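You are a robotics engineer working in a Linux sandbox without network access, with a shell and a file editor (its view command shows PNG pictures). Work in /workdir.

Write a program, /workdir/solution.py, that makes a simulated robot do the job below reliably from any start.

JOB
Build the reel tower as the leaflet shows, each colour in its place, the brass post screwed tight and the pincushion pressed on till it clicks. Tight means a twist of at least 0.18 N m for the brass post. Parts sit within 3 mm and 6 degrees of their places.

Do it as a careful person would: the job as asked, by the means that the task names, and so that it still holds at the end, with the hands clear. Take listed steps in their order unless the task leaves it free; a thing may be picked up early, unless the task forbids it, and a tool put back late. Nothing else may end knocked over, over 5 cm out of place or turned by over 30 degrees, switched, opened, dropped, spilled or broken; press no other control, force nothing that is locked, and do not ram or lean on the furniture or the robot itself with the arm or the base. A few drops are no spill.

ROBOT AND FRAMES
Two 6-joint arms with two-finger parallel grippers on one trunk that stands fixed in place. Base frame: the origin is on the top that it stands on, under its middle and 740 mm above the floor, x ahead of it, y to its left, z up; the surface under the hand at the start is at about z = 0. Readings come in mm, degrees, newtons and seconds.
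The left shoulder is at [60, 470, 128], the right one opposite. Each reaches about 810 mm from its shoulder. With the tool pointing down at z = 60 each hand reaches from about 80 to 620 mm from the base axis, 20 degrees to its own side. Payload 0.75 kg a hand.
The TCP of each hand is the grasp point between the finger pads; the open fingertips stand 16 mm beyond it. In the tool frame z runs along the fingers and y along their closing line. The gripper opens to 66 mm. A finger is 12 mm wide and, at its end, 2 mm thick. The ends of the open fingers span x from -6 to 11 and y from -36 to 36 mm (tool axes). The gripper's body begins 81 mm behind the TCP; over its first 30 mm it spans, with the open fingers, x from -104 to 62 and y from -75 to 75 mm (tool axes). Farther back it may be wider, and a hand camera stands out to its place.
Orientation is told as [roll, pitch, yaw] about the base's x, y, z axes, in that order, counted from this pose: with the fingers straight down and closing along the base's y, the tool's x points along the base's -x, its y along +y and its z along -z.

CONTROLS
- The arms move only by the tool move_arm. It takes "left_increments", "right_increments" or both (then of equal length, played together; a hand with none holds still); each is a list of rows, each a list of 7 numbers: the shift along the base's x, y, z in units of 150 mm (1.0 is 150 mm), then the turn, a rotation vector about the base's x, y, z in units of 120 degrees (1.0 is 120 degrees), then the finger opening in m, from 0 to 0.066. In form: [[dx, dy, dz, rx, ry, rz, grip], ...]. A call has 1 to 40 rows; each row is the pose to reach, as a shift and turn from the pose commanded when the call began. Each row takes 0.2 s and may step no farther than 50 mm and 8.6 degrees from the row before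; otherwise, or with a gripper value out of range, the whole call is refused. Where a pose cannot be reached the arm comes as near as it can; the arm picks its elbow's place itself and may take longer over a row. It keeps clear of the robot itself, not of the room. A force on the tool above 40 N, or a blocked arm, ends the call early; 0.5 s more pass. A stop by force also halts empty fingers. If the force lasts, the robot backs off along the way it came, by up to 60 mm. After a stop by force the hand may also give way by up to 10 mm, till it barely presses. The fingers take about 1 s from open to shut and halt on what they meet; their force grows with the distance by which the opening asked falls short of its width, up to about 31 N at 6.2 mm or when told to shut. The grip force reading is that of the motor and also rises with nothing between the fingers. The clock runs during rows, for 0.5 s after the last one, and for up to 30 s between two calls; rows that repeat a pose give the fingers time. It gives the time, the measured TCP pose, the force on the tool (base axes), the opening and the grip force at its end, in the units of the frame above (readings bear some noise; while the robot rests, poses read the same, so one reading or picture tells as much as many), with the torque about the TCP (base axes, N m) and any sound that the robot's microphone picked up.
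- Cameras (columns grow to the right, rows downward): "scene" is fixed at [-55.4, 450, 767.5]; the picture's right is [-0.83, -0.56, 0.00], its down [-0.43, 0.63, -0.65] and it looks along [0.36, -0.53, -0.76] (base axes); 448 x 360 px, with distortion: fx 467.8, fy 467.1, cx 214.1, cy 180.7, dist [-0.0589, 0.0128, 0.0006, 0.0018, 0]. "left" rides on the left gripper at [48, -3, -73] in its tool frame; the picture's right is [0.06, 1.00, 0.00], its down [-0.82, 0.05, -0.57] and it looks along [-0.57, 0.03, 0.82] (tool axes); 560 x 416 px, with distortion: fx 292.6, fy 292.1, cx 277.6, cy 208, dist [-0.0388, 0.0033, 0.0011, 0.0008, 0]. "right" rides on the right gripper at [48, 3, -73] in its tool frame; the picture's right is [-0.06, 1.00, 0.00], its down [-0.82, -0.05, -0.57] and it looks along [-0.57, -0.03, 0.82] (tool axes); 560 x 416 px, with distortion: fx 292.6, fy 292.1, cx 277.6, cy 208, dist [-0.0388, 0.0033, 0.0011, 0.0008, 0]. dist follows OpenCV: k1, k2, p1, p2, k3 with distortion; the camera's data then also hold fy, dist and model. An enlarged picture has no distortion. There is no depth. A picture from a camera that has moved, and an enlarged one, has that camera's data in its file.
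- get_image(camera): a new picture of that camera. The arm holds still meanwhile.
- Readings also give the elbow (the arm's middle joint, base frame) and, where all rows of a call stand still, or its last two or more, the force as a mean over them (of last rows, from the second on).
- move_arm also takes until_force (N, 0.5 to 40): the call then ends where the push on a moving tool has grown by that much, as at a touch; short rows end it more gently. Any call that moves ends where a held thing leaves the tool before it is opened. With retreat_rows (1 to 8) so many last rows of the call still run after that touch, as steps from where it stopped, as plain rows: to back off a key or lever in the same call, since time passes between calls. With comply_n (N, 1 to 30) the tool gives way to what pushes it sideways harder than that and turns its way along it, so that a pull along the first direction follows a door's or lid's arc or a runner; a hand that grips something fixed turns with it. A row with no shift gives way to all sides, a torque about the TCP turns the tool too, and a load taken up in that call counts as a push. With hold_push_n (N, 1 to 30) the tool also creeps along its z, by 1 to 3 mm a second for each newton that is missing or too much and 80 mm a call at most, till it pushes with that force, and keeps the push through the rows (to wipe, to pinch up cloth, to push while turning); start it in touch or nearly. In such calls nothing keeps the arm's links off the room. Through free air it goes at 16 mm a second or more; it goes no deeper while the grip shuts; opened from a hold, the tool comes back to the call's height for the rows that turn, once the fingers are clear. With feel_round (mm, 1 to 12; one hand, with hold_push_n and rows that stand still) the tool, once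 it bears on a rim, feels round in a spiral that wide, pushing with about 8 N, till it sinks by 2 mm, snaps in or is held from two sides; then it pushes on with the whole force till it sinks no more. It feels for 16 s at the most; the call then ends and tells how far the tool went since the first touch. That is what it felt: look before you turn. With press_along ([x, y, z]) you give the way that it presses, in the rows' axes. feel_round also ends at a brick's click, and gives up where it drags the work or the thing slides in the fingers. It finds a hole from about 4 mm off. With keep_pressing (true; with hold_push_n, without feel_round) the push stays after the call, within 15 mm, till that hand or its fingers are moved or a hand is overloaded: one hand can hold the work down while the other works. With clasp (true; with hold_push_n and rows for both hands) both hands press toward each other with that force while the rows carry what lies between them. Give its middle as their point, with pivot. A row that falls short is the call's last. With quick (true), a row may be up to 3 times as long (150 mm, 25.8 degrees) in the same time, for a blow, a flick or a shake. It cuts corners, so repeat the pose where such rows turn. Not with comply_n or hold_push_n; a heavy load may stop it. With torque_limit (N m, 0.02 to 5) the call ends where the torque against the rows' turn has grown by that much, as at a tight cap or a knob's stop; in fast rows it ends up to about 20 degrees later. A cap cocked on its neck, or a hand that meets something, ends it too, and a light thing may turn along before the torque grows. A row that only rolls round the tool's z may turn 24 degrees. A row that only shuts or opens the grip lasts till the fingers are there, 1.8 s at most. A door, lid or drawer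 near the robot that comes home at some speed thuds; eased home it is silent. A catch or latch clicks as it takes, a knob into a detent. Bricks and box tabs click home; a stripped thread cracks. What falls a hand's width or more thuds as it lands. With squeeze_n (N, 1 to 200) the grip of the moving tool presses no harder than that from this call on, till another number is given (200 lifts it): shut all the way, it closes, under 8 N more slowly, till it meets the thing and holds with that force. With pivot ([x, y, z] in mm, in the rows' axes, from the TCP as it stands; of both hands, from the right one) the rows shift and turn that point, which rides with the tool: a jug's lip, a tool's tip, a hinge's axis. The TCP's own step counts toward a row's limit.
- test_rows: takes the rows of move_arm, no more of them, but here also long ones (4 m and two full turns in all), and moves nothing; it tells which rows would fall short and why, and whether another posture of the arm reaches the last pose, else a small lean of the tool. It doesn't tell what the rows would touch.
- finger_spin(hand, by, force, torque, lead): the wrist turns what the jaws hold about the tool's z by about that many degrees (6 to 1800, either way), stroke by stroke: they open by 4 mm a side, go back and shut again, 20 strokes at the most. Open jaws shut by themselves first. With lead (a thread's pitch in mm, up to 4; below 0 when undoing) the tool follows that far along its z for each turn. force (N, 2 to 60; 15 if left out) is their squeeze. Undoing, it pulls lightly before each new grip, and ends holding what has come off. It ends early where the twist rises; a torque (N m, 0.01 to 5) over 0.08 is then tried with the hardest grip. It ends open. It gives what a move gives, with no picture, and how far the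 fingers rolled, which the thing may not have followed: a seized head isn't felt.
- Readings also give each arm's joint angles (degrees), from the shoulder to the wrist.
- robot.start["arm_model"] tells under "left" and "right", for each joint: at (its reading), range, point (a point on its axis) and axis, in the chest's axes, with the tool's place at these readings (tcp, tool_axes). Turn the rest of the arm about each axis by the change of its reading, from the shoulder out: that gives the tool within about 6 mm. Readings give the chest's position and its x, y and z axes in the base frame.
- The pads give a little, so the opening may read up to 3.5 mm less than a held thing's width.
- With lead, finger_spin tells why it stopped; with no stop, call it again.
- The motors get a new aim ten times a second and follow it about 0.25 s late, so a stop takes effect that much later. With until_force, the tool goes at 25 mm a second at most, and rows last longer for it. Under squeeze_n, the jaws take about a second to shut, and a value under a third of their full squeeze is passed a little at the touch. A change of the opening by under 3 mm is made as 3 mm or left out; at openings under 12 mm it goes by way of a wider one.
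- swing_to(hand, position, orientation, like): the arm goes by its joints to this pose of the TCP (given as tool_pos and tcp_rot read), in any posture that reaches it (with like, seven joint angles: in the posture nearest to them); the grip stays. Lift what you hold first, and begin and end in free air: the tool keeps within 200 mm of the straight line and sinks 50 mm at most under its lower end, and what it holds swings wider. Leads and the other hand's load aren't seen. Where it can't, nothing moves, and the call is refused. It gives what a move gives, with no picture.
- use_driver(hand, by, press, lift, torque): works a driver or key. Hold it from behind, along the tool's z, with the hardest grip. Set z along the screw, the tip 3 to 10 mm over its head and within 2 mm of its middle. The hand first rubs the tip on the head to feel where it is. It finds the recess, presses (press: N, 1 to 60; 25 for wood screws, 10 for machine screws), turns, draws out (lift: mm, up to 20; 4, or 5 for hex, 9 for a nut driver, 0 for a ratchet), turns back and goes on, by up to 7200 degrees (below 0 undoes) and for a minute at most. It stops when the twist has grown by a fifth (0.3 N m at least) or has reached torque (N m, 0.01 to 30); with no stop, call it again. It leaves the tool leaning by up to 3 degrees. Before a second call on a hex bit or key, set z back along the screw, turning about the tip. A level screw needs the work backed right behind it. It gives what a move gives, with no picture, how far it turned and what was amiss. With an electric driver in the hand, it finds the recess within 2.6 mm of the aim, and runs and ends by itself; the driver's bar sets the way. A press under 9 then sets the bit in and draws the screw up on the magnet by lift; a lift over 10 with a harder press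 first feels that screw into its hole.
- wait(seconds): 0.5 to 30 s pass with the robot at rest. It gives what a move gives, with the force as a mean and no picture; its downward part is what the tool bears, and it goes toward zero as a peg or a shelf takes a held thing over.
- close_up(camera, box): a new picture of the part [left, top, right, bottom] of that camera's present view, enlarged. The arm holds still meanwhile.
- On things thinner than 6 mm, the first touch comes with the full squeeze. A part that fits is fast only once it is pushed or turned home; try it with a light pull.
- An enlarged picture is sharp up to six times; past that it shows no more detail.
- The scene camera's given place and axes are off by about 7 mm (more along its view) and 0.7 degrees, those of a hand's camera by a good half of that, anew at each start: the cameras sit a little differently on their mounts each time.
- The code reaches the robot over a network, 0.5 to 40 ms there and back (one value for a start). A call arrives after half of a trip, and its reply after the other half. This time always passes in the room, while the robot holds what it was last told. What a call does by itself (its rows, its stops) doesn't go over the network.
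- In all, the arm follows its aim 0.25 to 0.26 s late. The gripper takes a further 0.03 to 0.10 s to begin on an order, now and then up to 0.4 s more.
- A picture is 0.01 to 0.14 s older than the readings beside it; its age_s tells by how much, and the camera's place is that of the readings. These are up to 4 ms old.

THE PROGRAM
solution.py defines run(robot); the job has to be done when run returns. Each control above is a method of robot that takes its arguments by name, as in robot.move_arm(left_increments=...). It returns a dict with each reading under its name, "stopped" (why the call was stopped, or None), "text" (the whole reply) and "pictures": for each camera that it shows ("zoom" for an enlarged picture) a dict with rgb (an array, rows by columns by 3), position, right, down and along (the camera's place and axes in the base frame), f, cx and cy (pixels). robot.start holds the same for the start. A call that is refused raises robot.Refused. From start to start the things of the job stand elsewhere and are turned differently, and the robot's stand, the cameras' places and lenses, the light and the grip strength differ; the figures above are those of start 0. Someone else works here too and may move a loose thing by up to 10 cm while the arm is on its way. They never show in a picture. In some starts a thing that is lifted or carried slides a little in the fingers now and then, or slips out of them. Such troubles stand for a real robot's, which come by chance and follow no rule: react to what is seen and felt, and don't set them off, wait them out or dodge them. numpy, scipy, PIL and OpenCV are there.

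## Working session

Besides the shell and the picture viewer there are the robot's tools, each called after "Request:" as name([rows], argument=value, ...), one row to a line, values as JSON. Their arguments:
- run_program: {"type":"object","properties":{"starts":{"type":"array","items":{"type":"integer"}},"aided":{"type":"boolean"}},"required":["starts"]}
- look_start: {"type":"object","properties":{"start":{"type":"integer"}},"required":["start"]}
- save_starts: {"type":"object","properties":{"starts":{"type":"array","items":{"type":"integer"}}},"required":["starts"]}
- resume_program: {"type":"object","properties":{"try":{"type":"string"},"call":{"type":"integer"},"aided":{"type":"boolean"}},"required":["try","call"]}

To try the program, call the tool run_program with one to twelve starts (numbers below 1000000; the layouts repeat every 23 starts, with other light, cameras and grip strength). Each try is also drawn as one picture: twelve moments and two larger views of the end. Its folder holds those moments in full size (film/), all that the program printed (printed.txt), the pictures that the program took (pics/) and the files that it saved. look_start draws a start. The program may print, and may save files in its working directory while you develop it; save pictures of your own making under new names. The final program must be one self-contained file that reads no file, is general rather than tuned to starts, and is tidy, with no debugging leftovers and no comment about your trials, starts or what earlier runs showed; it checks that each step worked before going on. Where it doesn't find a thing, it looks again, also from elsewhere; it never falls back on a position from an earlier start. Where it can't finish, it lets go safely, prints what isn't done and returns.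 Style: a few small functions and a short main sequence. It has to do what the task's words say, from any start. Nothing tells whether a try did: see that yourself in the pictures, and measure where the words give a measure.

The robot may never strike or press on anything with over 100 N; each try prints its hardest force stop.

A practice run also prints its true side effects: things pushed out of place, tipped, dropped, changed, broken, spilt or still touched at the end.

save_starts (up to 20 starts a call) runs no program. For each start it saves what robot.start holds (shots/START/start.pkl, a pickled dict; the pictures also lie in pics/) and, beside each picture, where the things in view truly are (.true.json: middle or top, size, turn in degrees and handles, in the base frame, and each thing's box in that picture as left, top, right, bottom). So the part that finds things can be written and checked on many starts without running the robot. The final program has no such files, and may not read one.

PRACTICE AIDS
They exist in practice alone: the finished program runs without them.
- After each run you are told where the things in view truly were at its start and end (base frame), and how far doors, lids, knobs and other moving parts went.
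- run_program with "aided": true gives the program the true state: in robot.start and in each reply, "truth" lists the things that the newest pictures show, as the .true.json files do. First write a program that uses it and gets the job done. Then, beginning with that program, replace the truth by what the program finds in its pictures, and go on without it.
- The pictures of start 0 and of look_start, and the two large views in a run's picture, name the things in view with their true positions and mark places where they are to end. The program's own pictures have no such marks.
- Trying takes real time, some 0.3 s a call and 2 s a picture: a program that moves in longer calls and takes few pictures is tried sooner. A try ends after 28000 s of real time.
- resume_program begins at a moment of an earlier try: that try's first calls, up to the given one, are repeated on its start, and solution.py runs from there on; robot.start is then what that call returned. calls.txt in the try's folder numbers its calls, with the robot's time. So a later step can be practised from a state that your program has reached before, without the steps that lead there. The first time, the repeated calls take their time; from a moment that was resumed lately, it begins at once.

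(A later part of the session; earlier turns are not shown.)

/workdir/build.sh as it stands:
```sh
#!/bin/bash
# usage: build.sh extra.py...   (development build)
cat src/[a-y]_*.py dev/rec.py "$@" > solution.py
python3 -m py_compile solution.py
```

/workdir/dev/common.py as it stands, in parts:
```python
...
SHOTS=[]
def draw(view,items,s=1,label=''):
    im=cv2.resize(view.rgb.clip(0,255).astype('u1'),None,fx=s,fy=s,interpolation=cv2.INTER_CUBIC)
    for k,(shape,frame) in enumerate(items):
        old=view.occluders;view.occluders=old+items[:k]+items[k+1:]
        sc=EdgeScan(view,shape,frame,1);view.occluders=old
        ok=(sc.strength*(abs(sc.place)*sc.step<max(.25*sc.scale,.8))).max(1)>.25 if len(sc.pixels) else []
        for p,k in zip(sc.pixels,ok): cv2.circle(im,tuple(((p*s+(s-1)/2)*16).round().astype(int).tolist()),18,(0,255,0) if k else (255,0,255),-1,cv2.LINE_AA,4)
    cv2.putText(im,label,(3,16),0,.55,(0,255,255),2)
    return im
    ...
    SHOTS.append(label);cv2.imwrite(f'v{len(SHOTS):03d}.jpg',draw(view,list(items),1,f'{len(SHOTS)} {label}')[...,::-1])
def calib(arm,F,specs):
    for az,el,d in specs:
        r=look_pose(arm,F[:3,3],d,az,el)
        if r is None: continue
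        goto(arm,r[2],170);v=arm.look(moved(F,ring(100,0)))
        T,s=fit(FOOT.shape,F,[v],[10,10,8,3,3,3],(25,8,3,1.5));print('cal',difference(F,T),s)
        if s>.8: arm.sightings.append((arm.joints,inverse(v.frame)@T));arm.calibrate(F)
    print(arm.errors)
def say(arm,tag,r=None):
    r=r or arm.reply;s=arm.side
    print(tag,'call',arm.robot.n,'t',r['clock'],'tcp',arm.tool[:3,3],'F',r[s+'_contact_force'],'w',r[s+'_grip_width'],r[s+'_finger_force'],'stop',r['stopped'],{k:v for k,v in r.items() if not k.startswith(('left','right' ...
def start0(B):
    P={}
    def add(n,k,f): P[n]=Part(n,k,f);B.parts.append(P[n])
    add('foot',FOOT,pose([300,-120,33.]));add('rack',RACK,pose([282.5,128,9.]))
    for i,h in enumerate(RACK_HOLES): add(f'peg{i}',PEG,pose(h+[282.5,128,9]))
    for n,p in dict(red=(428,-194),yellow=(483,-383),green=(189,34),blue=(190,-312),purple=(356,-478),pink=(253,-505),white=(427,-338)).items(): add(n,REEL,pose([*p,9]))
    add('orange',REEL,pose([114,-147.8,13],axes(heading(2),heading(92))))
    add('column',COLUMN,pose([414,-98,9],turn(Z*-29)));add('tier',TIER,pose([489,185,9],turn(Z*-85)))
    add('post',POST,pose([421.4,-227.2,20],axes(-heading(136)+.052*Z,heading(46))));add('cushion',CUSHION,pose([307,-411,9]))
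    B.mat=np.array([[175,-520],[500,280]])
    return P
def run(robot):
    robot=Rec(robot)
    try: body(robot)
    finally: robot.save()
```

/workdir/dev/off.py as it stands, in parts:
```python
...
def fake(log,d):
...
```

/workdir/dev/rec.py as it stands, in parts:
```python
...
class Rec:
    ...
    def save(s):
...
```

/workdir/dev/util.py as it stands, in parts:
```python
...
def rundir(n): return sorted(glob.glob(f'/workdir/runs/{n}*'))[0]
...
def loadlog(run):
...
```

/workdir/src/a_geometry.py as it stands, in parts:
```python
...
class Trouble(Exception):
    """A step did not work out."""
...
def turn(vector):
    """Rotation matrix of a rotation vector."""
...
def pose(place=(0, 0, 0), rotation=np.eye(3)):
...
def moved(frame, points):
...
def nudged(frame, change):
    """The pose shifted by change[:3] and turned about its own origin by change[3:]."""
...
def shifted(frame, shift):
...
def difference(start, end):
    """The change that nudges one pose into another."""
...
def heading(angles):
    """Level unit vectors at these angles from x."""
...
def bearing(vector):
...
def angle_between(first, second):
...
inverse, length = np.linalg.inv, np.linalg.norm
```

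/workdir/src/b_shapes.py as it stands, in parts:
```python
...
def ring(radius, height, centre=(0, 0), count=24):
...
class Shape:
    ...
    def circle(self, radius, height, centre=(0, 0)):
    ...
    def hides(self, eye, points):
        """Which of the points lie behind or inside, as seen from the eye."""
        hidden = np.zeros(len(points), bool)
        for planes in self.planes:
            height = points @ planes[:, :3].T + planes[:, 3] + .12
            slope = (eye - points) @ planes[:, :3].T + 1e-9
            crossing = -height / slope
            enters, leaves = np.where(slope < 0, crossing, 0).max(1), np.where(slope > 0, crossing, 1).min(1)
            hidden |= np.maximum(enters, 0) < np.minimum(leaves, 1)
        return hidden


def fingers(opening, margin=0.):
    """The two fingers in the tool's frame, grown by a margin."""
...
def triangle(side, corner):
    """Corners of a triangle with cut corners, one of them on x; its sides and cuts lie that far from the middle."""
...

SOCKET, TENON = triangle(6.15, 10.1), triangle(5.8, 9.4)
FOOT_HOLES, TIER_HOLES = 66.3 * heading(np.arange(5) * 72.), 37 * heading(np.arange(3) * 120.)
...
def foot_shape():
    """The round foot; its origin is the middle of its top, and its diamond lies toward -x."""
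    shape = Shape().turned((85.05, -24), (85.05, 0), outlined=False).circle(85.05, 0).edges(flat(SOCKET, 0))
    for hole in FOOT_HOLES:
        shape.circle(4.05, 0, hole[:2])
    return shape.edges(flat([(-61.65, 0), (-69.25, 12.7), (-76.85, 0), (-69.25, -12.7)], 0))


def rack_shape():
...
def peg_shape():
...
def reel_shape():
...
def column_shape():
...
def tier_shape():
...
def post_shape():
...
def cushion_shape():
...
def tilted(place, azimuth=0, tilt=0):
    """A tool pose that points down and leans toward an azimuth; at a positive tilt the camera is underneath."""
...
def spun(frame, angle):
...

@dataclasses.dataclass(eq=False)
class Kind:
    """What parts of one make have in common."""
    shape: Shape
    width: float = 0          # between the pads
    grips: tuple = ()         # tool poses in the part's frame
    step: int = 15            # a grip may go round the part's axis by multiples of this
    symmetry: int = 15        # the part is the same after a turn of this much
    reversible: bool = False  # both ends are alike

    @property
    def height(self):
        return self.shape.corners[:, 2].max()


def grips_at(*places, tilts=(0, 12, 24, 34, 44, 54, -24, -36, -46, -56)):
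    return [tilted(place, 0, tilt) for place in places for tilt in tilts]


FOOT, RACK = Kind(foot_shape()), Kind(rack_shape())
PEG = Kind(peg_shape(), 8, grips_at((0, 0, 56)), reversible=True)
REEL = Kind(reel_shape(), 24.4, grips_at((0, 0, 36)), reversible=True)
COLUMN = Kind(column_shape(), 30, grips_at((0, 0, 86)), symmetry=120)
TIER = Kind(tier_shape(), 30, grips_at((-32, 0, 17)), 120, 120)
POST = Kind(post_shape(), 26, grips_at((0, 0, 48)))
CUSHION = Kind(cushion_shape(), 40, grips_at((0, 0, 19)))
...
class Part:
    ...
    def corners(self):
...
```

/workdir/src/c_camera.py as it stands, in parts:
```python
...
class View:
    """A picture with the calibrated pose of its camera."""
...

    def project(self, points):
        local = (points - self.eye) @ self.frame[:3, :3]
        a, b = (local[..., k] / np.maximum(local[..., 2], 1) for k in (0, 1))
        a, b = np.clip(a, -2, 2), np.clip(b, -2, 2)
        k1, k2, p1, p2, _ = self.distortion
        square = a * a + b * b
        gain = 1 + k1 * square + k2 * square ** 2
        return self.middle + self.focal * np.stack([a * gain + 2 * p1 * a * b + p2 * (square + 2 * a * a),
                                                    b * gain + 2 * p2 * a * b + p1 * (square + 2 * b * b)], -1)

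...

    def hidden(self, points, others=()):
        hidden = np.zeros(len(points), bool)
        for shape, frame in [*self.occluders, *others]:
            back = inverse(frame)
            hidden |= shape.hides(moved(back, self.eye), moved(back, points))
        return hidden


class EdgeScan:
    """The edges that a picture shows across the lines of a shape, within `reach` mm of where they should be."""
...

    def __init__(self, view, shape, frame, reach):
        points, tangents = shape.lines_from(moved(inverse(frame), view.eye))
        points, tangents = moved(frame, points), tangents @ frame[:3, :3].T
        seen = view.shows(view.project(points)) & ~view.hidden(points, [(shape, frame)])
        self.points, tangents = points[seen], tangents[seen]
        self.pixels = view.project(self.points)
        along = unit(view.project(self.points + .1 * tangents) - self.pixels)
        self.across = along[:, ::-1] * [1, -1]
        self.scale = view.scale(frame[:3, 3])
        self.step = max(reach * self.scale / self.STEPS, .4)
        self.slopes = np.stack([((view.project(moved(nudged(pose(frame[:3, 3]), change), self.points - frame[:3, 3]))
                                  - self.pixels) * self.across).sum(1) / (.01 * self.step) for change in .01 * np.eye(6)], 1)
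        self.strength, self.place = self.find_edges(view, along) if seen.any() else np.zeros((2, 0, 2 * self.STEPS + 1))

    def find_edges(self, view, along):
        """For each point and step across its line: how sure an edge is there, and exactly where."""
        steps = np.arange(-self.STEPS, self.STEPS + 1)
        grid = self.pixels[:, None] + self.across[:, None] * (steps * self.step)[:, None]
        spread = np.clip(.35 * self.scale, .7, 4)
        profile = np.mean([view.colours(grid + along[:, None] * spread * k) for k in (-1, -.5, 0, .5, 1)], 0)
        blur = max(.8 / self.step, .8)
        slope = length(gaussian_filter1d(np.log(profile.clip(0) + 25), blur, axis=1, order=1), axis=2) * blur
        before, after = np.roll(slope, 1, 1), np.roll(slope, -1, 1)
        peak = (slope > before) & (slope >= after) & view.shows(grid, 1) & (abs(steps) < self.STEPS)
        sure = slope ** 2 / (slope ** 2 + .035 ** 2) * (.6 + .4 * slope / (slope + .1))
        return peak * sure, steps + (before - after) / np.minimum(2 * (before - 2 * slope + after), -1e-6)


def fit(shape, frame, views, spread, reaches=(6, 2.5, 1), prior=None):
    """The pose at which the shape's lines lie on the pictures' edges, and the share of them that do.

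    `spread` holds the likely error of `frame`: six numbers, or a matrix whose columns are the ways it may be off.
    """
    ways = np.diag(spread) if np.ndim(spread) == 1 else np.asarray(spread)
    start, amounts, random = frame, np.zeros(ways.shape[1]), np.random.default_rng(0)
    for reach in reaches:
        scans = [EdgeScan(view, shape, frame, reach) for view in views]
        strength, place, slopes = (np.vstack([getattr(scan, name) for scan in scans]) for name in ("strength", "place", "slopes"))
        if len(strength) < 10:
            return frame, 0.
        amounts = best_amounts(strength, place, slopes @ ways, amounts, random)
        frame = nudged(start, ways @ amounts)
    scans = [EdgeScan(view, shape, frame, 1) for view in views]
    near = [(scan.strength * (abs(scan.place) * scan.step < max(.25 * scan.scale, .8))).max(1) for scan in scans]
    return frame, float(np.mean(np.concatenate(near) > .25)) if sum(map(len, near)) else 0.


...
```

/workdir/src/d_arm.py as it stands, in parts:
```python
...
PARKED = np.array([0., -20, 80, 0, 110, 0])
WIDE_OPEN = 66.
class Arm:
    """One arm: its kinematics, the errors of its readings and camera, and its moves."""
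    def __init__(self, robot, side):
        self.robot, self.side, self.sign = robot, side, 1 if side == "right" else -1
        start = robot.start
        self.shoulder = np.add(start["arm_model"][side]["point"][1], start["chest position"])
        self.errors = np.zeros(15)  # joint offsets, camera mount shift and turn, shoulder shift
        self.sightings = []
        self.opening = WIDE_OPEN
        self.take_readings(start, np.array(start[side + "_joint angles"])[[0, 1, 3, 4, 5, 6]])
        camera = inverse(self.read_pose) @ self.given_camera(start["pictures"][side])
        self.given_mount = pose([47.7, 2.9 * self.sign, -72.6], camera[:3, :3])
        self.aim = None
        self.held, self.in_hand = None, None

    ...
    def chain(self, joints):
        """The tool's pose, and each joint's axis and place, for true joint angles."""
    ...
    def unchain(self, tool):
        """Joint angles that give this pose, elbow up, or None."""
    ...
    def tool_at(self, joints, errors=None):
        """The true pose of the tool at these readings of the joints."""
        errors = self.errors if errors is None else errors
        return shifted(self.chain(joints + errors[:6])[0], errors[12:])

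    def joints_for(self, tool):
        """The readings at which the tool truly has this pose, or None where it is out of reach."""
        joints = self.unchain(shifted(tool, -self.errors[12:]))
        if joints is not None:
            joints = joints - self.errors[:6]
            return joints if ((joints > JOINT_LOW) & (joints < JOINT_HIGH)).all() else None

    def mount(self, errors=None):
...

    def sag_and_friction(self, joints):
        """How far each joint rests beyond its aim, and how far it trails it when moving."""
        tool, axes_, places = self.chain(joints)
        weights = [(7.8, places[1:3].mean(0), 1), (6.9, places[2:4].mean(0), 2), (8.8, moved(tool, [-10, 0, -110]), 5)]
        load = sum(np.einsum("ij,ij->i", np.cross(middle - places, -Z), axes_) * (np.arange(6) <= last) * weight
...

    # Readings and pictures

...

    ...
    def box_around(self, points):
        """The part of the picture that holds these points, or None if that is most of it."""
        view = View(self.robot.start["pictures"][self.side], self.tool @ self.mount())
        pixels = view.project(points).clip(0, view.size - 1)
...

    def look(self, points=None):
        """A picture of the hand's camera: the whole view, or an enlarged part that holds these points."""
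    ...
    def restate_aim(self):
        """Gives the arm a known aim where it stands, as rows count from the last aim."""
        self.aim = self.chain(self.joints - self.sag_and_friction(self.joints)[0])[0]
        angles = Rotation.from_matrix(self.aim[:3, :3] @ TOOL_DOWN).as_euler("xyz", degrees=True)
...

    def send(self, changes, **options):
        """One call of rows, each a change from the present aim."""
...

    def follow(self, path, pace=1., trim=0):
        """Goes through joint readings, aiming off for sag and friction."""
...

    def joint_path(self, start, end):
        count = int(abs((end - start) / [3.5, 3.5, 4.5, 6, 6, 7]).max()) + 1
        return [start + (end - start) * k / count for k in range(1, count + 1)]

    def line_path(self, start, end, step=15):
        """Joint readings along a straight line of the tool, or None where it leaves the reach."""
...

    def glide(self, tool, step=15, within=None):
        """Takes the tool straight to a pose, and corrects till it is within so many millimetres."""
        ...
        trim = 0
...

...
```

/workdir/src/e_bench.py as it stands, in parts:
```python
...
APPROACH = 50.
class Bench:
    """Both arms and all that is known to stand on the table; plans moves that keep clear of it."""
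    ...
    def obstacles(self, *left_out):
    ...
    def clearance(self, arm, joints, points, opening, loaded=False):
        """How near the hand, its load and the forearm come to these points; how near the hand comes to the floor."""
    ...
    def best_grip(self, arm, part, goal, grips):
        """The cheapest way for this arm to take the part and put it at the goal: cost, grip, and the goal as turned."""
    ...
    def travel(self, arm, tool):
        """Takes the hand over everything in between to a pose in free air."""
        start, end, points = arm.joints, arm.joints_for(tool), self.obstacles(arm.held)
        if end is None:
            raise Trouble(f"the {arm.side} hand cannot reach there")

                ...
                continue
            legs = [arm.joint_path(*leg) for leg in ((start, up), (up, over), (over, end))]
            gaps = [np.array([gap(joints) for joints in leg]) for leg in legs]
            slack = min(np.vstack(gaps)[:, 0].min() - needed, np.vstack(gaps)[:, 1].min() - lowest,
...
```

View /workdir/pics/m1.png

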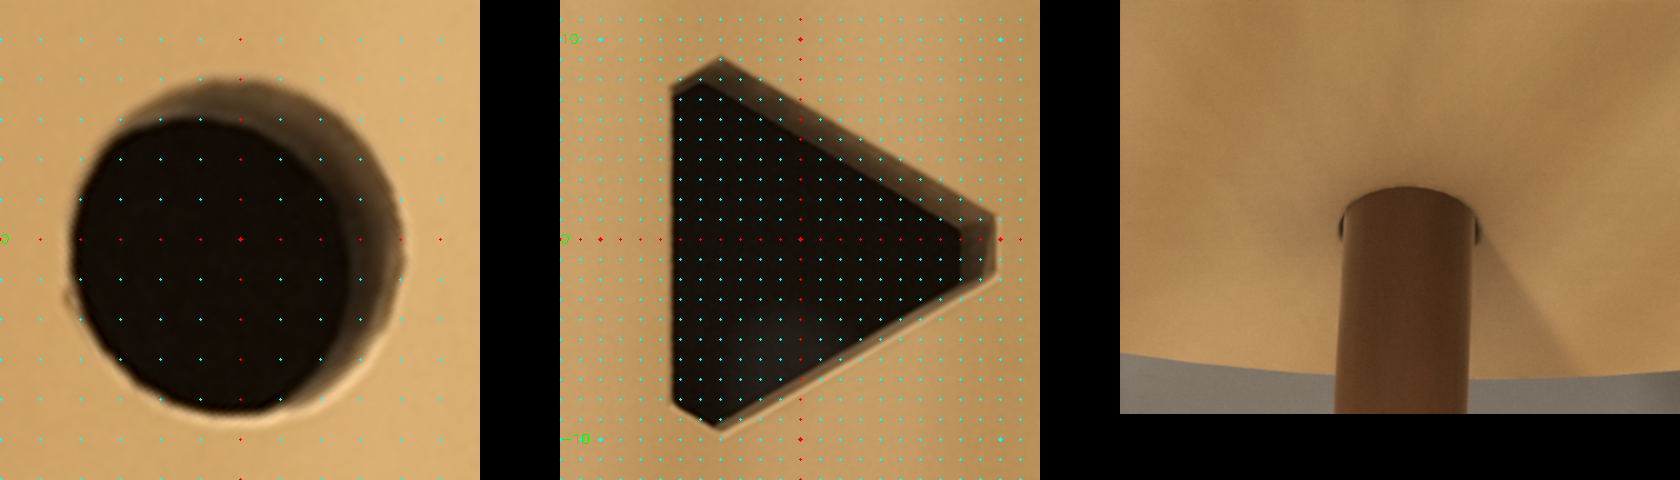

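```bash
cd /workdir && python3 - <<'EOF'
import re
def sub(f,a,b,n=1):
    s=open(f).read();assert a in s,(f,a);open(f,'w').write(s.replace(a,b) if n==0 else s.replace(a,b,n))
f='src/b_shapes.py'
sub(f,"triangle(6.15, 10.1)","triangle(6.2, 10)")
sub(f,"circle(4.05,","circle(4.2,",0)
sub(f,'''        hidden = np.zeros(len(points), bool)
        for planes in self.planes:
            height''','''        hidden = np.zeros(len(points), bool)
        middle, rays = self.corners.mean(0), points - eye
        nearest = eye + rays * (rays @ (middle - eye) / (rays ** 2).sum(1)).clip(0, 1)[:, None]
        near = length(nearest - middle, axis=1) < length(self.corners - middle, axis=1).max()
        points = points[near]
        for planes in self.planes if near.any() else []:
            height''')
sub(f,"hidden |= np.maximum(enters","hidden[near] |= np.maximum(enters")
sub(f,"    reversible: bool = False  # both ends are alike\n","    reversible: bool = False  # both ends are alike\n    weight: float = .1        # N\n")
sub(f,"PEG = Kind(peg_shape(), 8, grips_at((0, 0, 56)), reversible=True)","PEG = Kind(peg_shape(), 8, grips_at((0, 0, 50)), reversible=True, weight=0)")
sub(f,"symmetry=120)","symmetry=120, weight=.3)")
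sub(f,"grips_at((0, 0, 48)))","grips_at((0, 0, 50)), weight=1.6)")
f='src/c_camera.py'
sub(f,"def __init__(self, view, shape, frame, reach):","def __init__(self, view, shape, frame, reach, others=()):")
sub(f,"view.hidden(points, [(shape, frame)])","view.hidden(points, [(shape, frame), *others])")
sub(f,'''        slope = length(gaussian_filter1d(np.log(profile.clip(0) + 25), blur, axis=1, order=1), axis=2) * blur
''','''        change = gaussian_filter1d(profile, blur, axis=1, order=1) * blur
        slope, contrast = length(change, axis=2), length(change / (profile.clip(0) + 25), axis=2)
''')
sub(f,"sure = slope ** 2 / (slope ** 2 + .035 ** 2) * (.6 + .4 * slope / (slope + .1))","sure = contrast ** 2 / (contrast ** 2 + .035 ** 2) * (.6 + .4 * contrast / (contrast + .1))")
sub(f,"prior=None","others=()")
sub(f,"EdgeScan(view, shape, frame, reach) for","EdgeScan(view, shape, frame, reach, others) for")
sub(f,"EdgeScan(view, shape, frame, 1) for","EdgeScan(view, shape, frame, 1, others) for")
sub(f,"def fit(shape",'''def freedom(frame, pivot, spread):
    """The ways in which a pose may be off: by so much along and about the axes of a pivot."""
    directions, lever = pivot[:3, :3].T, frame[:3, 3] - pivot[:3, 3]
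    return np.r_[np.c_[directions, np.zeros((3, 3))], np.c_[np.cross(np.radians(directions), lever), directions]].T * spread


def fit(shape''')
f='src/d_arm.py'
s=open(f).read()
s=s.replace('''        self.sightings = []
''','''        self.drift = np.eye(4)      # what is left of them at the present posture
        self.sightings = []
        # How each joint gives, in degrees: sag for each N m of load, friction, friction for each N m
        self.give = np.array([[0, .14, .1, .55, .4, 0], [.15, .1, .42, .22, .28, .2], [0, .1, 0, 0, 0, 0]]).T
        self.doubt = np.eye(3) * (.4 * self.give[:, None] + .01) ** 2
        self.lens = start["pictures"][side]
''')
s=s.replace("return shifted(self.chain(joints + errors[:6])[0], errors[12:])","return self.drift @ shifted(self.chain(joints + errors[:6])[0], errors[12:])")
s=s.replace("self.unchain(shifted(tool, -self.errors[12:]))","self.unchain(shifted(inverse(self.drift) @ tool, -self.errors[12:]))")
s=s.replace('View(self.robot.start["pictures"][self.side],','View(self.lens,')
i,j=s.index("    def sag_and_friction"),s.index("    # Readings and pictures")
s=s[:i]+'''    def causes(self, joints, direction):
        """What makes each joint give, when it moves in this direction."""
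        tool, axes_, places = self.chain(joints)
        weights = [(7.8, places[1:3].mean(0), 1), (6.9, places[2:4].mean(0), 2), (8.8, moved(tool, [-10, 0, -110]), 5),
                   (self.held.kind.weight if self.held else 0, tool[:3, 3], 5)]
        load = sum(np.einsum("ij,ij->i", np.cross(middle - places, -Z), axes_) * (np.arange(6) <= last) * weight
                   for weight, middle, last in weights) / 1000
        return np.c_[load, -direction, -direction * abs(load)]

    def aim_for(self, joints, direction=np.zeros(6)):
        return self.chain(joints - (self.causes(joints, direction) * self.give).sum(1))[0]

    def learn_give(self, joints, direction):
        """Learns from how far a free move has ended off these joint readings."""
        for k, causes in enumerate(self.causes(joints, direction)):
            if abs(direction[k]) > .99 and abs(self.joints[k] - joints[k]) < 1.5:
                gain = self.doubt[k] @ causes / (causes @ self.doubt[k] @ causes + .3 ** 2)
                self.give[k] += gain * (self.joints[k] - joints[k])
                self.doubt[k] -= np.outer(gain, causes @ self.doubt[k])

'''+s[j:]
s=s.replace("self.aim = self.chain(self.joints - self.sag_and_friction(self.joints)[0])[0]","self.aim = self.aim_for(self.joints)")
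i,j=s.index("    def follow("),s.index("    def joint_path")
s=s[:i]+'''    def follow(self, path, free=True):
        """Goes through joint readings, aiming off for sag and friction."""
        if self.aim is None:
            self.restate_aim()
        aims, last = [self.aim], self.joints
        for joints in path:
            direction, last = np.tanh((joints - last) / .05), joints
            change = difference(aims[-1], self.aim_for(joints, direction))
            count = int(max(length(change[:3]) / 45, length(change[3:]) / 8.2)) + 1
            aims += [nudged(aims[-1], change * k / count) for k in range(1, count + 1)]
        for first in range(1, len(aims), 20):
            reply = self.send([difference(self.aim, aim) for aim in aims[first:first + 20]])
            if reply["stopped"]:
                raise Trouble(f"the {self.side} arm was stopped: {reply['stopped']}")
        if free:
            self.learn_give(last, direction)
        note("follow", self, last, direction, free)  # dev

'''+s[j:]
s=s.replace('''        count = int(abs((end - start) / [3.5, 3.5, 4.5, 6, 6, 7]).max()) + 1
''','''        change = difference(self.chain(start)[0], self.chain(end)[0])
        count = int(np.ceil(max(length(change[:3]) / 34, length(change[3:]) / 6.5, abs(end - start).max() / 6.5) - .001))
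''')
i=s.index("    def glide(")
s=s[:i]+'''    def glide(self, tool, step=12, within=None, free=True):
        """Takes the tool straight to a pose, and corrects till it is within so many millimetres."""
        path = self.line_path(self.tool, tool, step)
        if path is None:
            raise Trouble(f"the {self.side} hand cannot reach there")
        self.follow(path, free)
        for _ in range(4 if within else 0):
            if length(self.tool[:3, 3] - tool[:3, 3]) > within:
                self.follow(path[-1:], free)

    def levers(self, point):
        """How a point that rides with the tool moves for a degree of each joint."""
        _, axes_, places = self.chain(self.joints + self.errors[:6])
        return np.cross(np.radians(axes_), point - places)

    def line_up(self, mouth, gap, within):
        """Brings the load's lower end to where lowering the shoulder alone takes it to the mouth.

        Only the wrist is used, as joints at rest are held exactly by their friction.
        """
        for _ in range(10):
            tip = (self.tool @ self.in_hand)[:3, 3]
            levers = self.levers(tip)
            down = levers[1] / -levers[1, 2]
            slant = levers[3:5] + levers[3:5, 2:] * down
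            miss = (mouth - tip - (tip - mouth)[2] * down)[:2]
            note("line_up", miss, (tip - mouth)[2])  # dev
            if length(miss) < within:
                break
            change = np.zeros(6)
            change[3:5] = np.linalg.solve(slant[:, :2].T, miss).clip(-1.5, 1.5)
            change[3:5] *= abs(change[3:5]) * length(slant, axis=1) > .5 * within
            height = (tip + change @ levers - mouth)[2]
            change[1] = (gap - height) / levers[1, 2] * (not .5 * gap < height < 2 * gap)
            self.follow([self.joints + change])

    def lower_shoulder(self, start, depth):
        """Aims the load so much lower than it is at the joint readings `start`, by the shoulder alone."""
        end = start + np.eye(6)[1] * depth / -self.levers(self.tool[:3, 3])[1, 2]
        self.follow([np.where(np.arange(6) == 1, (self.joints + end) / 2, self.joints), np.where(np.arange(6) == 1, end, self.joints)], free=False)

    def relax(self):
        self.follow([self.joints], free=False)

    def grip(self, opening, **options):
        self.opening = float(np.clip(opening, 0, WIDE_OPEN))
        return self.send([np.zeros(6)], **options)
'''
open(f,'w').write(s)
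f='src/e_bench.py'
sub(f,'''        start, end, points = arm.joints, arm.joints_for(tool), self.obstacles(arm.held)
''','''        if length(tool[:3, 3] - arm.tool[:3, 3]) > 100:
            arm.drift = np.eye(4)
        start, end, points = arm.joints, arm.joints_for(tool), self.obstacles(arm.held)
''')
sub(f,"legs = [arm.joint_path(*leg) for leg in ((start, up), (up, over), (over, end))]","legs = [arm.joint_path(*leg) for leg in ((start, up), (up, over), (over, end))]\n            legs[1] = legs[1] or [over]")
sub(f,"gaps = [np.array([gap(joints) for joints in leg]) for leg in legs]","gaps = [np.reshape([gap(joints) for joints in leg], (-1, 2)) for leg in legs]")
EOF
cat > src/f_handling.py <<'EOF'


# ------------------------------------------------------------------ handling

@dataclasses.dataclass
class Seat:
    """A place on the tower: `offset` is the part's pose on its `base`, into or onto which it goes by `depth`."""
    base: Part
    offset: np.ndarray
    depth: float
    lead: float = 0  # how much higher still the part has to come in

    @property
    def frame(self):
        return self.base.frame @ self.offset


def refit(bench, part, views, spread, reaches=(4, 1.5), pivot=None):
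    """Corrects a part's pose from pictures, and returns the share of its lines that they bear out."""
    others = [(other.kind.shape, other.frame) for other in bench.parts if other is not part and other.frame is not None]
    ways = freedom(part.frame, pose(part.frame[:3, 3]) if pivot is None else pivot, spread)
    before = part.frame  # dev
    part.frame, support = fit(part.kind.shape, part.frame, views, ways, reaches, others)
    note("refit", part, views, others, before, support)  # dev
    return support


def anchor(bench, arm, views):
    """Takes the arm's remaining error at this posture from how the foot appears."""
    foot, known = bench.foot, bench.foot.frame
    if refit(bench, foot, views[:1], [2.5, 2.5, 2, .3, .3, .4], (7, 2.5, 1), pose(arm.tool[:3, 3])) > .45:
        correction = known @ inverse(foot.frame)
        arm.drift = correction @ arm.drift
        for view in views:
            view.move(correction)
    foot.frame = known


def look_at_load(bench, arm, views, reaches=(8, 3, 1.2)):
    """Measures how the load sits in the fingers."""
    arm.held.frame = arm.tool @ arm.in_hand
    support = refit(bench, arm.held, views, [2.5, .8, 2.5, 2.5, 4, 2], reaches, arm.tool)
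    arm.in_hand = inverse(arm.tool) @ arm.held.frame
    return support


def turned_like(goal, part):
    """The goal, turned about its axis as far toward the part's present turn as the part's symmetry allows."""
    angle = bearing(turn(np.cross(part.frame[:3, 2], goal[:3, 2]) * 57.3) @ part.frame[:3, 0] @ goal[:3, :3])
    return spun(goal, angle if part.kind.symmetry < 120 else 120 * round(angle / 120))


def holding(arm):
    return abs(arm.width - arm.held.kind.width + 1.5) < 5 and arm.width > 2.5


def take(bench, arm, part, grip):
    """Looks at the part from close by, grips it and lifts it."""
    arm.opening = min(part.kind.width + 22, WIDE_OPEN)
    tool = part.frame @ grip
    bench.travel(arm, shifted(tool, -APPROACH * tool[:3, 2]))
    view = arm.look(part.middle + 1.3 * (part.corners - part.middle))
    if refit(bench, part, [view], [4, 4, 1.5, 1, 1, 3], (10, 3, 1.2), pose(part.middle)) < .5:
        raise Trouble(f"the {part.name} is not where it was")
    arm.glide(part.frame @ grip, within=1.8)
    arm.grip(0)
    arm.held, arm.in_hand = part, inverse(arm.tool) @ part.frame
    note("say", arm, "gripped")  # dev
    if not holding(arm):
        raise Trouble(f"the fingers missed the {part.name}")
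    arm.glide(shifted(arm.tool, 28 * Z), free=False)


def sighting_pose(bench, arm, tool, mouth):
    """A pose near this one from which the load does not hide the mouth."""
    points, back = bench.obstacles(arm.held), inverse(arm.in_hand)
    for shift in [0 * X] + [size * way for size in (10, 20, 30, 40) for way in heading(np.arange(0, 360, 45))]:
        near = shifted(tool, shift)
        eye, rim = arm.mount()[:3, 3], moved(inverse(near), mouth + ring(4, 0))
        hidden = arm.held.kind.shape.hides(moved(back, eye), moved(back, rim)) | fingers(arm.width).hides(eye, rim)
        joints = arm.joints_for(near)
        if hidden.mean() < .4 and joints is not None and bench.clearance(arm, joints, points, arm.width, True)[0] > 8:
            return near
    return tool


def enter(bench, arm, seat, goal):
    """Finds the mouth of the seat and starts the load into it; returns the goal as measured."""
    part, gap = arm.held, 4.
    for attempt in range(7):
        mouth = shifted(goal, seat.depth * Z)
        above = shifted(mouth, (seat.lead + 13) * Z) @ inverse(arm.in_hand)
        bench.travel(arm, sighting_pose(bench, arm, above, mouth[:3, 3] + seat.lead * Z))
        part.frame = arm.tool @ arm.in_hand
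        views = [arm.look(), arm.look(np.r_[part.corners, mouth[:3, 3] + ring(12, 0), mouth[:3, 3] + ring(12, seat.lead)])]
        anchor(bench, arm, views)
        if not holding(arm) or look_at_load(bench, arm, views[1:]) < .35:
            raise Trouble(f"the {part.name} is no longer seen in the fingers")
        refit(bench, seat.base, views, [.6, .6, .4, .8 * (seat.base is not bench.foot), .8 * (seat.base is not bench.foot), 1.5 * (seat.base is not bench.foot)], (3, 1.2))
        goal = turned_like(seat.frame, part)
        mouth = moved(goal, seat.depth * Z)
        hover = pose(mouth + gap * Z, goal[:3, :3]) @ inverse(arm.in_hand)
        if seat.lead:
            arm.glide(shifted(hover, seat.lead * Z), within=1.8)
        arm.glide(hover, within=3)
        arm.line_up(mouth, gap, .7)
        start, height = arm.joints, (arm.tool @ arm.in_hand)[2, 3] - mouth[2]
        for push in (6, 11):
            arm.lower_shoulder(start, height + push)
            sunk = mouth[2] - (arm.tool @ arm.in_hand)[2, 3]
            note("say", arm, f"push {push} sunk {sunk:.1f} off {((arm.tool @ arm.in_hand)[:3, 3] - mouth).round(1)}")  # dev
            if sunk > 3.5 or seat.depth > 100:
                return goal
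        note("look", arm, mouth + ring(25, 0), "miss")  # dev
        arm.glide(shifted(hover, seat.lead * Z + 4 * Z), free=False)
    raise Trouble(f"the {part.name} does not go in")


def push_home(arm, goal):
    for beyond in (2, 7, 12):
        arm.glide(shifted(goal, -beyond * Z) @ inverse(arm.in_hand), 7, free=False)
        left = (arm.tool @ arm.in_hand)[2, 3] - goal[2, 3]
        note("say", arm, f"home {beyond} left {left:.1f}")  # dev
        if left < 1.5:
            break


def let_go(arm):
    """Opens the fingers a little, without a push left in the arm, and draws the hand up."""
    arm.relax()
    arm.grip(arm.width + 14)
    arm.held = None
    arm.glide(shifted(arm.tool, 25 * Z), free=False)
EOF
python3 - <<'EOF'
def sub(f,a,b,n=1):
    s=open(f).read();assert a in s,(f,a);open(f,'w').write(s.replace(a,b,n))
sub('/workdir/src/c_camera.py','''    def project(self, points):''','''    def move(self, correction):
        self.frame = correction @ self.frame
        self.eye, self.occluders = self.frame[:3, 3], [(shape, correction @ frame) for shape, frame in self.occluders]

    def project(self, points):''')
s=open('/workdir/dev/common.py').read()
i,j=s.index("def draw("),s.index("def calib(")
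s=s[:i]+'''def draw(view,items,s=1,label='',others=()):
    im=cv2.resize(view.rgb.clip(0,255).astype('u1'),None,fx=s,fy=s,interpolation=cv2.INTER_CUBIC)
    for k,(shape,frame) in enumerate(items):
        sc=EdgeScan(view,shape,frame,1,list(others)+items[:k]+items[k+1:])
        ok=(sc.strength*(abs(sc.place)*sc.step<max(.25*sc.scale,.8))).max(1)>.25 if len(sc.pixels) else []
        for p,k in zip(sc.pixels,ok): cv2.circle(im,tuple(((p*s+(s-1)/2)*16).round().astype(int).tolist()),18,(0,255,0) if k else (255,0,255),-1,cv2.LINE_AA,4)
    cv2.putText(im,label,(3,16),0,.55,(0,255,255),2)
    return im
def shot(view,items=(),label='',others=()):
    SHOTS.append(label);cv2.imwrite(f'v{len(SHOTS):03d}.jpg',draw(view,list(items),1,f'{len(SHOTS)} {label}',others)[...,::-1]);return len(SHOTS)
LOG=[];FOLLOWS=[]
def out(*a): LOG.append(' '.join(str(x) for x in a));open('dev.txt','a').write(LOG[-1]+'\\n')
def note(what,*a):
    if what=='follow':
        arm,q,d,free=a;FOLLOWS.append((arm.side,q,d,free,arm.joints.copy(),arm.give.copy(),arm.robot.n))
    elif what=='line_up': out('    line',a[0],round(a[1],1))
    elif what=='refit':
        part,views,others,before,s=a
        out(f'   v{shot(views[-1],[(part.kind.shape,part.frame)],part.name,others)}',part.name,f'{s:.2f}',difference(before,part.frame).round(1))
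    elif what=='say': say(*a)
    elif what=='look': out('   v',shot(a[0].look(a[1]),[],a[2]))
    else: out(what,*a)
def checkpoint(B,extra=None):
    r=B.right.robot
    for a in B.arms: a.robot=None
    kinds={id(v):k for k,v in globals().items() if isinstance(v,Kind)}
    parts=[(p.name,kinds[id(p.kind)],p.frame) for p in B.parts]
    arms=[{**a.__dict__,'held':a.held and a.held.name} for a in B.arms]
    pickle.dump((parts,arms,B.mat,extra),open(f'ck{r.n}.pkl','wb'));out('checkpoint',r.n)
    for a in B.arms: a.robot=r
def restore(robot,path):
    parts,arms,mat,extra=pickle.load(open(path,'rb'));B=Bench.__new__(Bench);B.mat=mat
    B.parts=[Part(n,globals()[k],f) for n,k,f in parts];W={p.name:p for p in B.parts};B.arms=[]
    for d in arms:
        a=Arm.__new__(Arm);a.__dict__.update(d);a.robot=robot;a.held=W.get(a.held);B.arms.append(a)
    B.right,B.left=B.arms;B.foot=W['foot'];robot.n=int(path.split('ck')[-1][:-4])
    return B,W,extra
'''+s[j:]
s=s.replace("    print(tag,'call',arm.robot.n,'t',r['clock'],'tcp',arm.tool[:3,3],","    out('  ',tag,'#',arm.robot.n,'t',r['clock'],").replace(",'stop',r['stopped'],",",r['stopped'] or '',").replace("'stopped','truth')})","'stopped','truth')} or '')")
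s=s.replace("print('cal'","out('cal'").replace("print(arm.errors)","out(arm.errors)")
s=s.replace("    B.mat=np.array([[175","    B.foot=P['foot'];B.mat=np.array([[175")
s=s.replace("    finally: robot.save()","    finally: robot.save();pickle.dump(FOLLOWS,open('follows.pkl','wb'))")
open('/workdir/dev/common.py','w').write(s)
EOF
cat > dev/exp5.py <<'EOF'
def fit_part(B,part,seat,arms=None,grips=None):
    plans=[(*B.best_grip(arm,part,seat.frame,grips or part.kind.grips),arm) for arm in arms or B.arms]
    c,grip,goal,arm=min(plans,key=lambda p:p[0])
    out('==',part.name,arm.side,round(c,1),None if grip is None else (round(angle_between(grip[:3,2],-Z)*np.sign(.01-grip[2,0])),arm.joints_for(part.frame@grip).round(),arm.joints_for(goal@grip).round()))
    for o in B.arms:
        if o is not arm and abs(o.joints-PARKED).max()>10: B.travel(o,o.tool_at(PARKED))
    take(B,arm,part,grip)
    goal=enter(B,arm,seat,goal);push_home(arm,goal);let_go(arm);part.frame=goal
    t=arm.tool;arm.glide(shifted(t,-25*t[:3,2]))
    refit(B,part,[arm.look(part.corners)],[1,1,3,1.5,1.5,3],(6,2,1));checkpoint(B)
def body(robot):
    B=Bench(robot);a,b=B.arms;W=start0(B)
    for arm in(a,b): arm.follow(arm.joint_path(arm.joints,PARKED))
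    F=W['foot'].frame
    calib(a,F,[(-120,75,230),(-120,55,230),(-170,65,230),(-70,65,230),(180,85,260),(-90,85,200),(60,80,260)]);B.travel(a,a.tool_at(PARKED))
    calib(b,F,[(110,45,230),(140,50,280),(80,50,280),(100,55,340),(125,45,220)])
    checkpoint(B)
    pegs={4:'peg3',3:'peg2',0:'peg7',2:'peg6',1:'peg1'}
    for h,n in pegs.items(): fit_part(B,W[n],Seat(B.foot,pose(FOOT_HOLES[h]-14*Z),14))
    for h,n in enumerate(['yellow','orange','red','blue','green']): fit_part(B,W[n],Seat(W[pegs[h]],pose(14*Z),48))
    fit_part(B,W['column'],Seat(B.foot,pose(-13*Z),13))
    fit_part(B,W['tier'],Seat(W['column'],pose(88*Z),13.5,13.5))
    for o in B.arms: B.travel(o,o.tool_at(PARKED))
EOF
./build.sh dev/common.py dev/exp5.py; python3 -c "
exec(open('dev/off.py').read());exec(open('dev/common.py').read())
import time
log=loadlog('009');B=Bench(fake(log,rundir('009')));W=start0(B);F=W['foot'].frame
pegs={4:'peg3',3:'peg2',0:'peg7',2:'peg6',1:'peg1'}
steps=[(n,F@pose(FOOT_HOLES[h]-14*Z)) for h,n in pegs.items()]+[(n,F@pose(FOOT_HOLES[h])) for h,n in enumerate(['yellow','orange','red','blue','green'])]+[('column',F@pose(-13*Z)),('tier',F@pose(75*Z)),('post',F@pose(89*Z)),('cushion',F@pose(141*Z))]
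for n,g in steps:
  p=W[n]
  for b in B.arms:
    t=time.time();c,grip,goal=B.best_grip(b,p,g,p.kind.grips)
    if grip is not None: print(n,b.side,round(c,1),round(angle_between(grip[:3,2],-Z)*np.sign(.01-grip[2,0])),b.joints_for(p.frame@grip).round(),b.joints_for(goal@grip).round(),round(time.time()-t,1))
  p.frame=g
"
```

```text
peg3 right 17.1 34 [ 71.  61.  29.  12.  59. -23.] [ 60.  27.  90. -23.  89. 140.] 0.3
peg3 left 9.0 44 [ 78.   3. 135. -61.  51. 122.] [ 67.  51.  50.  10.  36. -14.] 0.7
peg2 right 3.8 24 [ 70.  53.  41.   9.  64. -22.] [ 59.  -4. 130.   1.  29.  -2.] 0.1
peg2 left 6.7 34 [ 47.   1. 132.  49.  31. -83.] [73. 44. 59.  1. 43. -3.] 0.5
peg7 right 37.2 44 [ 68.  55.  44.   8.  37. -11.] [ 66.  29.  91. -46.  73. 115.] 0.2
peg7 left 9.2 34 [  34.   23.   98.   25.   84. -139.] [ 69.  53.  42. -24.  59.  46.] 0.7
peg6 right 10.9 24 [67. 60. 27.  3. 69. -8.] [ 65.   8. 116.  -4.  33.   8.] 0.4
peg6 left 1.7 12 [ 53.  10. 112.  -2.  46.   9.] [71. 42. 57.  1. 69. -4.] 0.2
peg1 right 1.6 12 [71. 49. 46.  1. 73. -4.] [58. 23. 90.  1. 55. -3.] 0.2
peg1 left 1.6 12 [ 62.  11. 110.  -1.  47.   3.] [64. 43. 55. -1. 70.  4.] 0.2
yellow right 0.2 0 [12. 22. 96.  0. 62. -3.] [49. 26. 85.  0. 70. 19.] 0.2
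red right 0.3 0 [ 37.  26.  88.   0.  65. -23.] [64. 20. 94.  0. 66.  4.] 0.2
blue right 0.1 0 [ 51. -17. 146.   0.  51.   6.] [ 59.   8. 111.   0.  61.  -1.] 0.2
green right 0.1 0 [76. 38. 68.  0. 74.  1.] [ 48.  12. 106.   0.  62.   3.] 0.2
green left 23.2 44 [ 89.  39.  77. -37.  89. 128.] [ 74.  55.  42. -28.  46.  41.] 0.9
column right 0.2 0 [46. 34. 65.  0. 81. 15.] [56. 16. 93.  0. 72. -4.] 0.1
column left 6.7 34 [ 55.  48.  46.  13.  54. -24.] [ 73.  40.  59. -19.  52.  36.] 0.1
tier left 28.4 -46 [23. 54. 53. 38. 99. 55.] [  70.   38.   64.  -13.   33. -163.] 0.1
cushion right 5.4 0 [ 13.  -5. 138.   0.  47.  -2.] [56. 13. 80.  0. 87. 11.] 0.4
```

```bash
cd /workdir && python3 - <<'EOF'
s=open('src/b_shapes.py').read()
i,j=s.index("def grips_at"),s.index("@dataclasses.dataclass(eq=False)\nclass Part")
s=s[:i]+'''def grips_at(place, azimuth=0, pad=(3, 0, 9), tilts=(0, 12, 24, 34, 44, 54, -24, -36, -46, -56)):
    """Tool poses that put this point of the pads at a place."""
    return [tilted(place, azimuth, tilt) @ inverse(pose(pad)) for tilt in tilts]


FOOT, RACK = Kind(foot_shape()), Kind(rack_shape())
PEG = Kind(peg_shape(), 8, grips_at(44 * Z), reversible=True, weight=0)
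REEL = Kind(reel_shape(), 24.4, grips_at(27 * Z), reversible=True)
COLUMN = Kind(column_shape(), 30, grips_at(83 * Z), symmetry=120, weight=.3)
TIER = Kind(tier_shape(), 30, grips_at((31, 0, 7.5), 180, (4, 0, 11.5)) + grips_at((31, 0, 7.5), 0, (4, 0, 11.5)), 120, 120)
POST = Kind(post_shape(), 26, grips_at(42 * Z), weight=1.6)
CUSHION = Kind(cushion_shape(), 40, grips_at(8 * Z, 0, (3, 0, 11)))


'''+s[j:]
open('src/b_shapes.py','w').write(s)
EOF
cat > dev/plan0.py <<'EOF'
exec(open('dev/off.py').read());exec(open('dev/common.py').read())
import time
log=loadlog('009');B=Bench(fake(log,rundir('009')));W=start0(B);F=W['foot'].frame
pegs={4:'peg3',3:'peg2',0:'peg7',2:'peg6',1:'peg1'}
steps=[(n,F@pose(FOOT_HOLES[h]-14*Z)) for h,n in pegs.items()]+[(n,F@pose(FOOT_HOLES[h])) for h,n in enumerate(['yellow','orange','red','blue','green'])]+[('column',F@pose(-13*Z)),('tier',F@pose(75*Z)),('post',F@pose(89*Z)),('cushion',F@pose(141*Z))]
for n,g in steps:
  p=W[n]
  for b in B.arms:
    t=time.time();c,grip,goal=B.best_grip(b,p,g,p.kind.grips)
    if grip is not None and 'peg' not in n: print(n,b.side,round(c,1),round(angle_between(grip[:3,2],-Z)*np.sign(.01-grip[2,0])),b.joints_for(p.frame@grip).round(),b.joints_for(goal@grip).round(),round(time.time()-t,1))
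  p.frame=g
EOF
python3 dev/plan0.py;./build.sh dev/common.py dev/exp5.py
```

```text
yellow right 0.2 0 [12. 22. 95.  0. 63. -3.] [49. 26. 84.  0. 70. 19.] 0.2
red right 0.3 0 [ 37.  27.  87.   0.  66. -23.] [64. 20. 94.  0. 66.  4.] 0.2
blue right 0.1 0 [ 50. -16. 145.   0.  51.   5.] [ 59.   9. 111.   0.  61.  -1.] 0.2
green right 0.2 0 [ 76.  39.  67.   0.  74. -14.] [ 48.  13. 105.   0.  62.   3.] 0.3
green left 23.8 44 [ 89.  40.  76. -37.  89. 128.] [ 67.  50.  52.  10.  35. -15.] 1.1
column right 0.2 0 [46. 34. 63.  0. 82.  0.] [ 56.  16.  91.   0.  73. -19.] 0.1
column left 5.8 34 [ 52.  52.  37.  22.  64. -42.] [70. 37. 63. -7. 46. 13.] 0.1
tier left 5.8 24 [  23.   51.   50.   20.   92. -124.] [70. 36. 58. -4. 62. 11.] 0.1
post right 10.5 44 [13. 41. 77. 35. 89. 48.] [ 46.  -8. 121.  38.  33. -55.] 0.1
cushion right 5.4 0 [ 13.  -4. 137.   0.  47.  -2.] [55. 13. 79.  0. 87. 10.] 0.4
```

```bash
cd /workdir && sed -i "s/pose(\[114,-147.8,13\],axes(heading(2),heading(92)))/pose([158,-146.2,13],axes(-heading(2),heading(92)))/" dev/common.py && python3 dev/plan0.py | grep orange;./build.sh dev/common.py dev/exp5.py
```

```text
orange right 16.2 54 [100.  13. 126. -45.  56. -52.] [ 75.  49.  60. -46. 101. 123.] 0.1
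```

Request:
run_program(starts=[0])

```text
start 0: the program crashed; ended at 274 s after 194 calls; force stops 0; side effects: rt peg4 is still touched; picture: runs/012_start0/film.png
truly, at the start (base frame, mm): reel peg middle [255.0, 200.0, 40.0], turned -90.0 degrees; silk reel middle [428.0, -194.0, 31.0], turned -130.0 degrees; reel peg middle [255.0, 152.0, 40.0], turned -90.0 degrees; silk reel middle [136.0, -147.0, 13.0], turned -88.0 degrees; reel peg middle [255.0, 104.0, 40.0], turned -90.0 degrees; silk reel middle [483.0, -383.0, 31.0], turned 60.0 degrees; reel peg middle [255.0, 56.0, 40.0], turned -90.0 degrees; silk reel middle [189.0, 34.0, 31.0], turned 8.0 degrees; reel peg middle [310.0, 200.0, 40.0], turned -90.0 degrees; silk reel middle [190.0, -312.0, 31.0], turned -91.0 degrees; reel peg middle [310.0, 152.0, 40.0], turned -90.0 degrees; silk reel middle [356.0, -478.0, 31.0], turned 115.0 degrees; reel peg middle [310.0, 104.0, 40.0], turned -90.0 degrees; silk reel middle [253.0, -505.0, 31.0], turned -154.0 degrees; reel peg middle [310.0, 56.0, 40.0], turned -90.0 degrees; silk reel middle [427.0, -338.0, 31.0], turned -175.0 degrees
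truly, at the end (base frame, mm): reel peg middle [321.0, -184.0, 50.0], turned 106.0 degrees; silk reel middle [428.0, -194.0, 31.0], turned -130.0 degrees; reel peg middle [246.0, -159.0, 50.0], turned -121.0 degrees; silk reel middle [136.0, -147.0, 13.0], turned -88.0 degrees; silk reel middle [483.0, -383.0, 31.0], turned 60.0 degrees; silk reel middle [235.0, -17.0, 31.0], turned 3.0 degrees; reel peg middle [367.0, -117.0, 75.0], turned 42.0 degrees; silk reel middle [190.0, -312.0, 31.0], turned -91.0 degrees; silk reel middle [356.0, -478.0, 31.0], turned 115.0 degrees; silk reel middle [253.0, -505.0, 31.0], turned -154.0 degrees; silk reel middle [427.0, -338.0, 31.0], turned -175.0 degrees; tower column middle [414.0, -98.0, 67.0], turned 0.0 degrees; upper tier middle [487.0, 179.0, 16.0], turned -174.0 degrees; brass post middle [443.0, -248.0, 22.0], turned 136.0 degrees; tower pincushion middle [307.0, -411.0, 25.0], turned -61.0 degrees; grey project board middle [340.0, -120.0, 12.0], turned -90.0 degrees
Traceback (most recent call last):
  File "solution.py", line 1052, in run
    try: body(robot)
         ~~~~^^^^^^^
  File "solution.py", line 1072, in body
    for h,n in pegs.items(): fit_part(B,W[n],Seat(B.foot,pose(FOOT_HOLES[h]-14*Z),14))
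                             ~~~~~~~~^^^^^^^^^^^^^^^^^^^^^^^^^^^^^^^^^^^^^^^^^^^^^^^^^
  File "solution.py", line 1061, in fit_part
    goal=enter(B,arm,seat,goal);push_home(arm,goal);let_go(arm);part.frame=goal
  File "solution.py", line 932, in enter
    raise Trouble(f"the {part.name} does not go in")
<run_path>.Trouble: the peg7 does not go in
```

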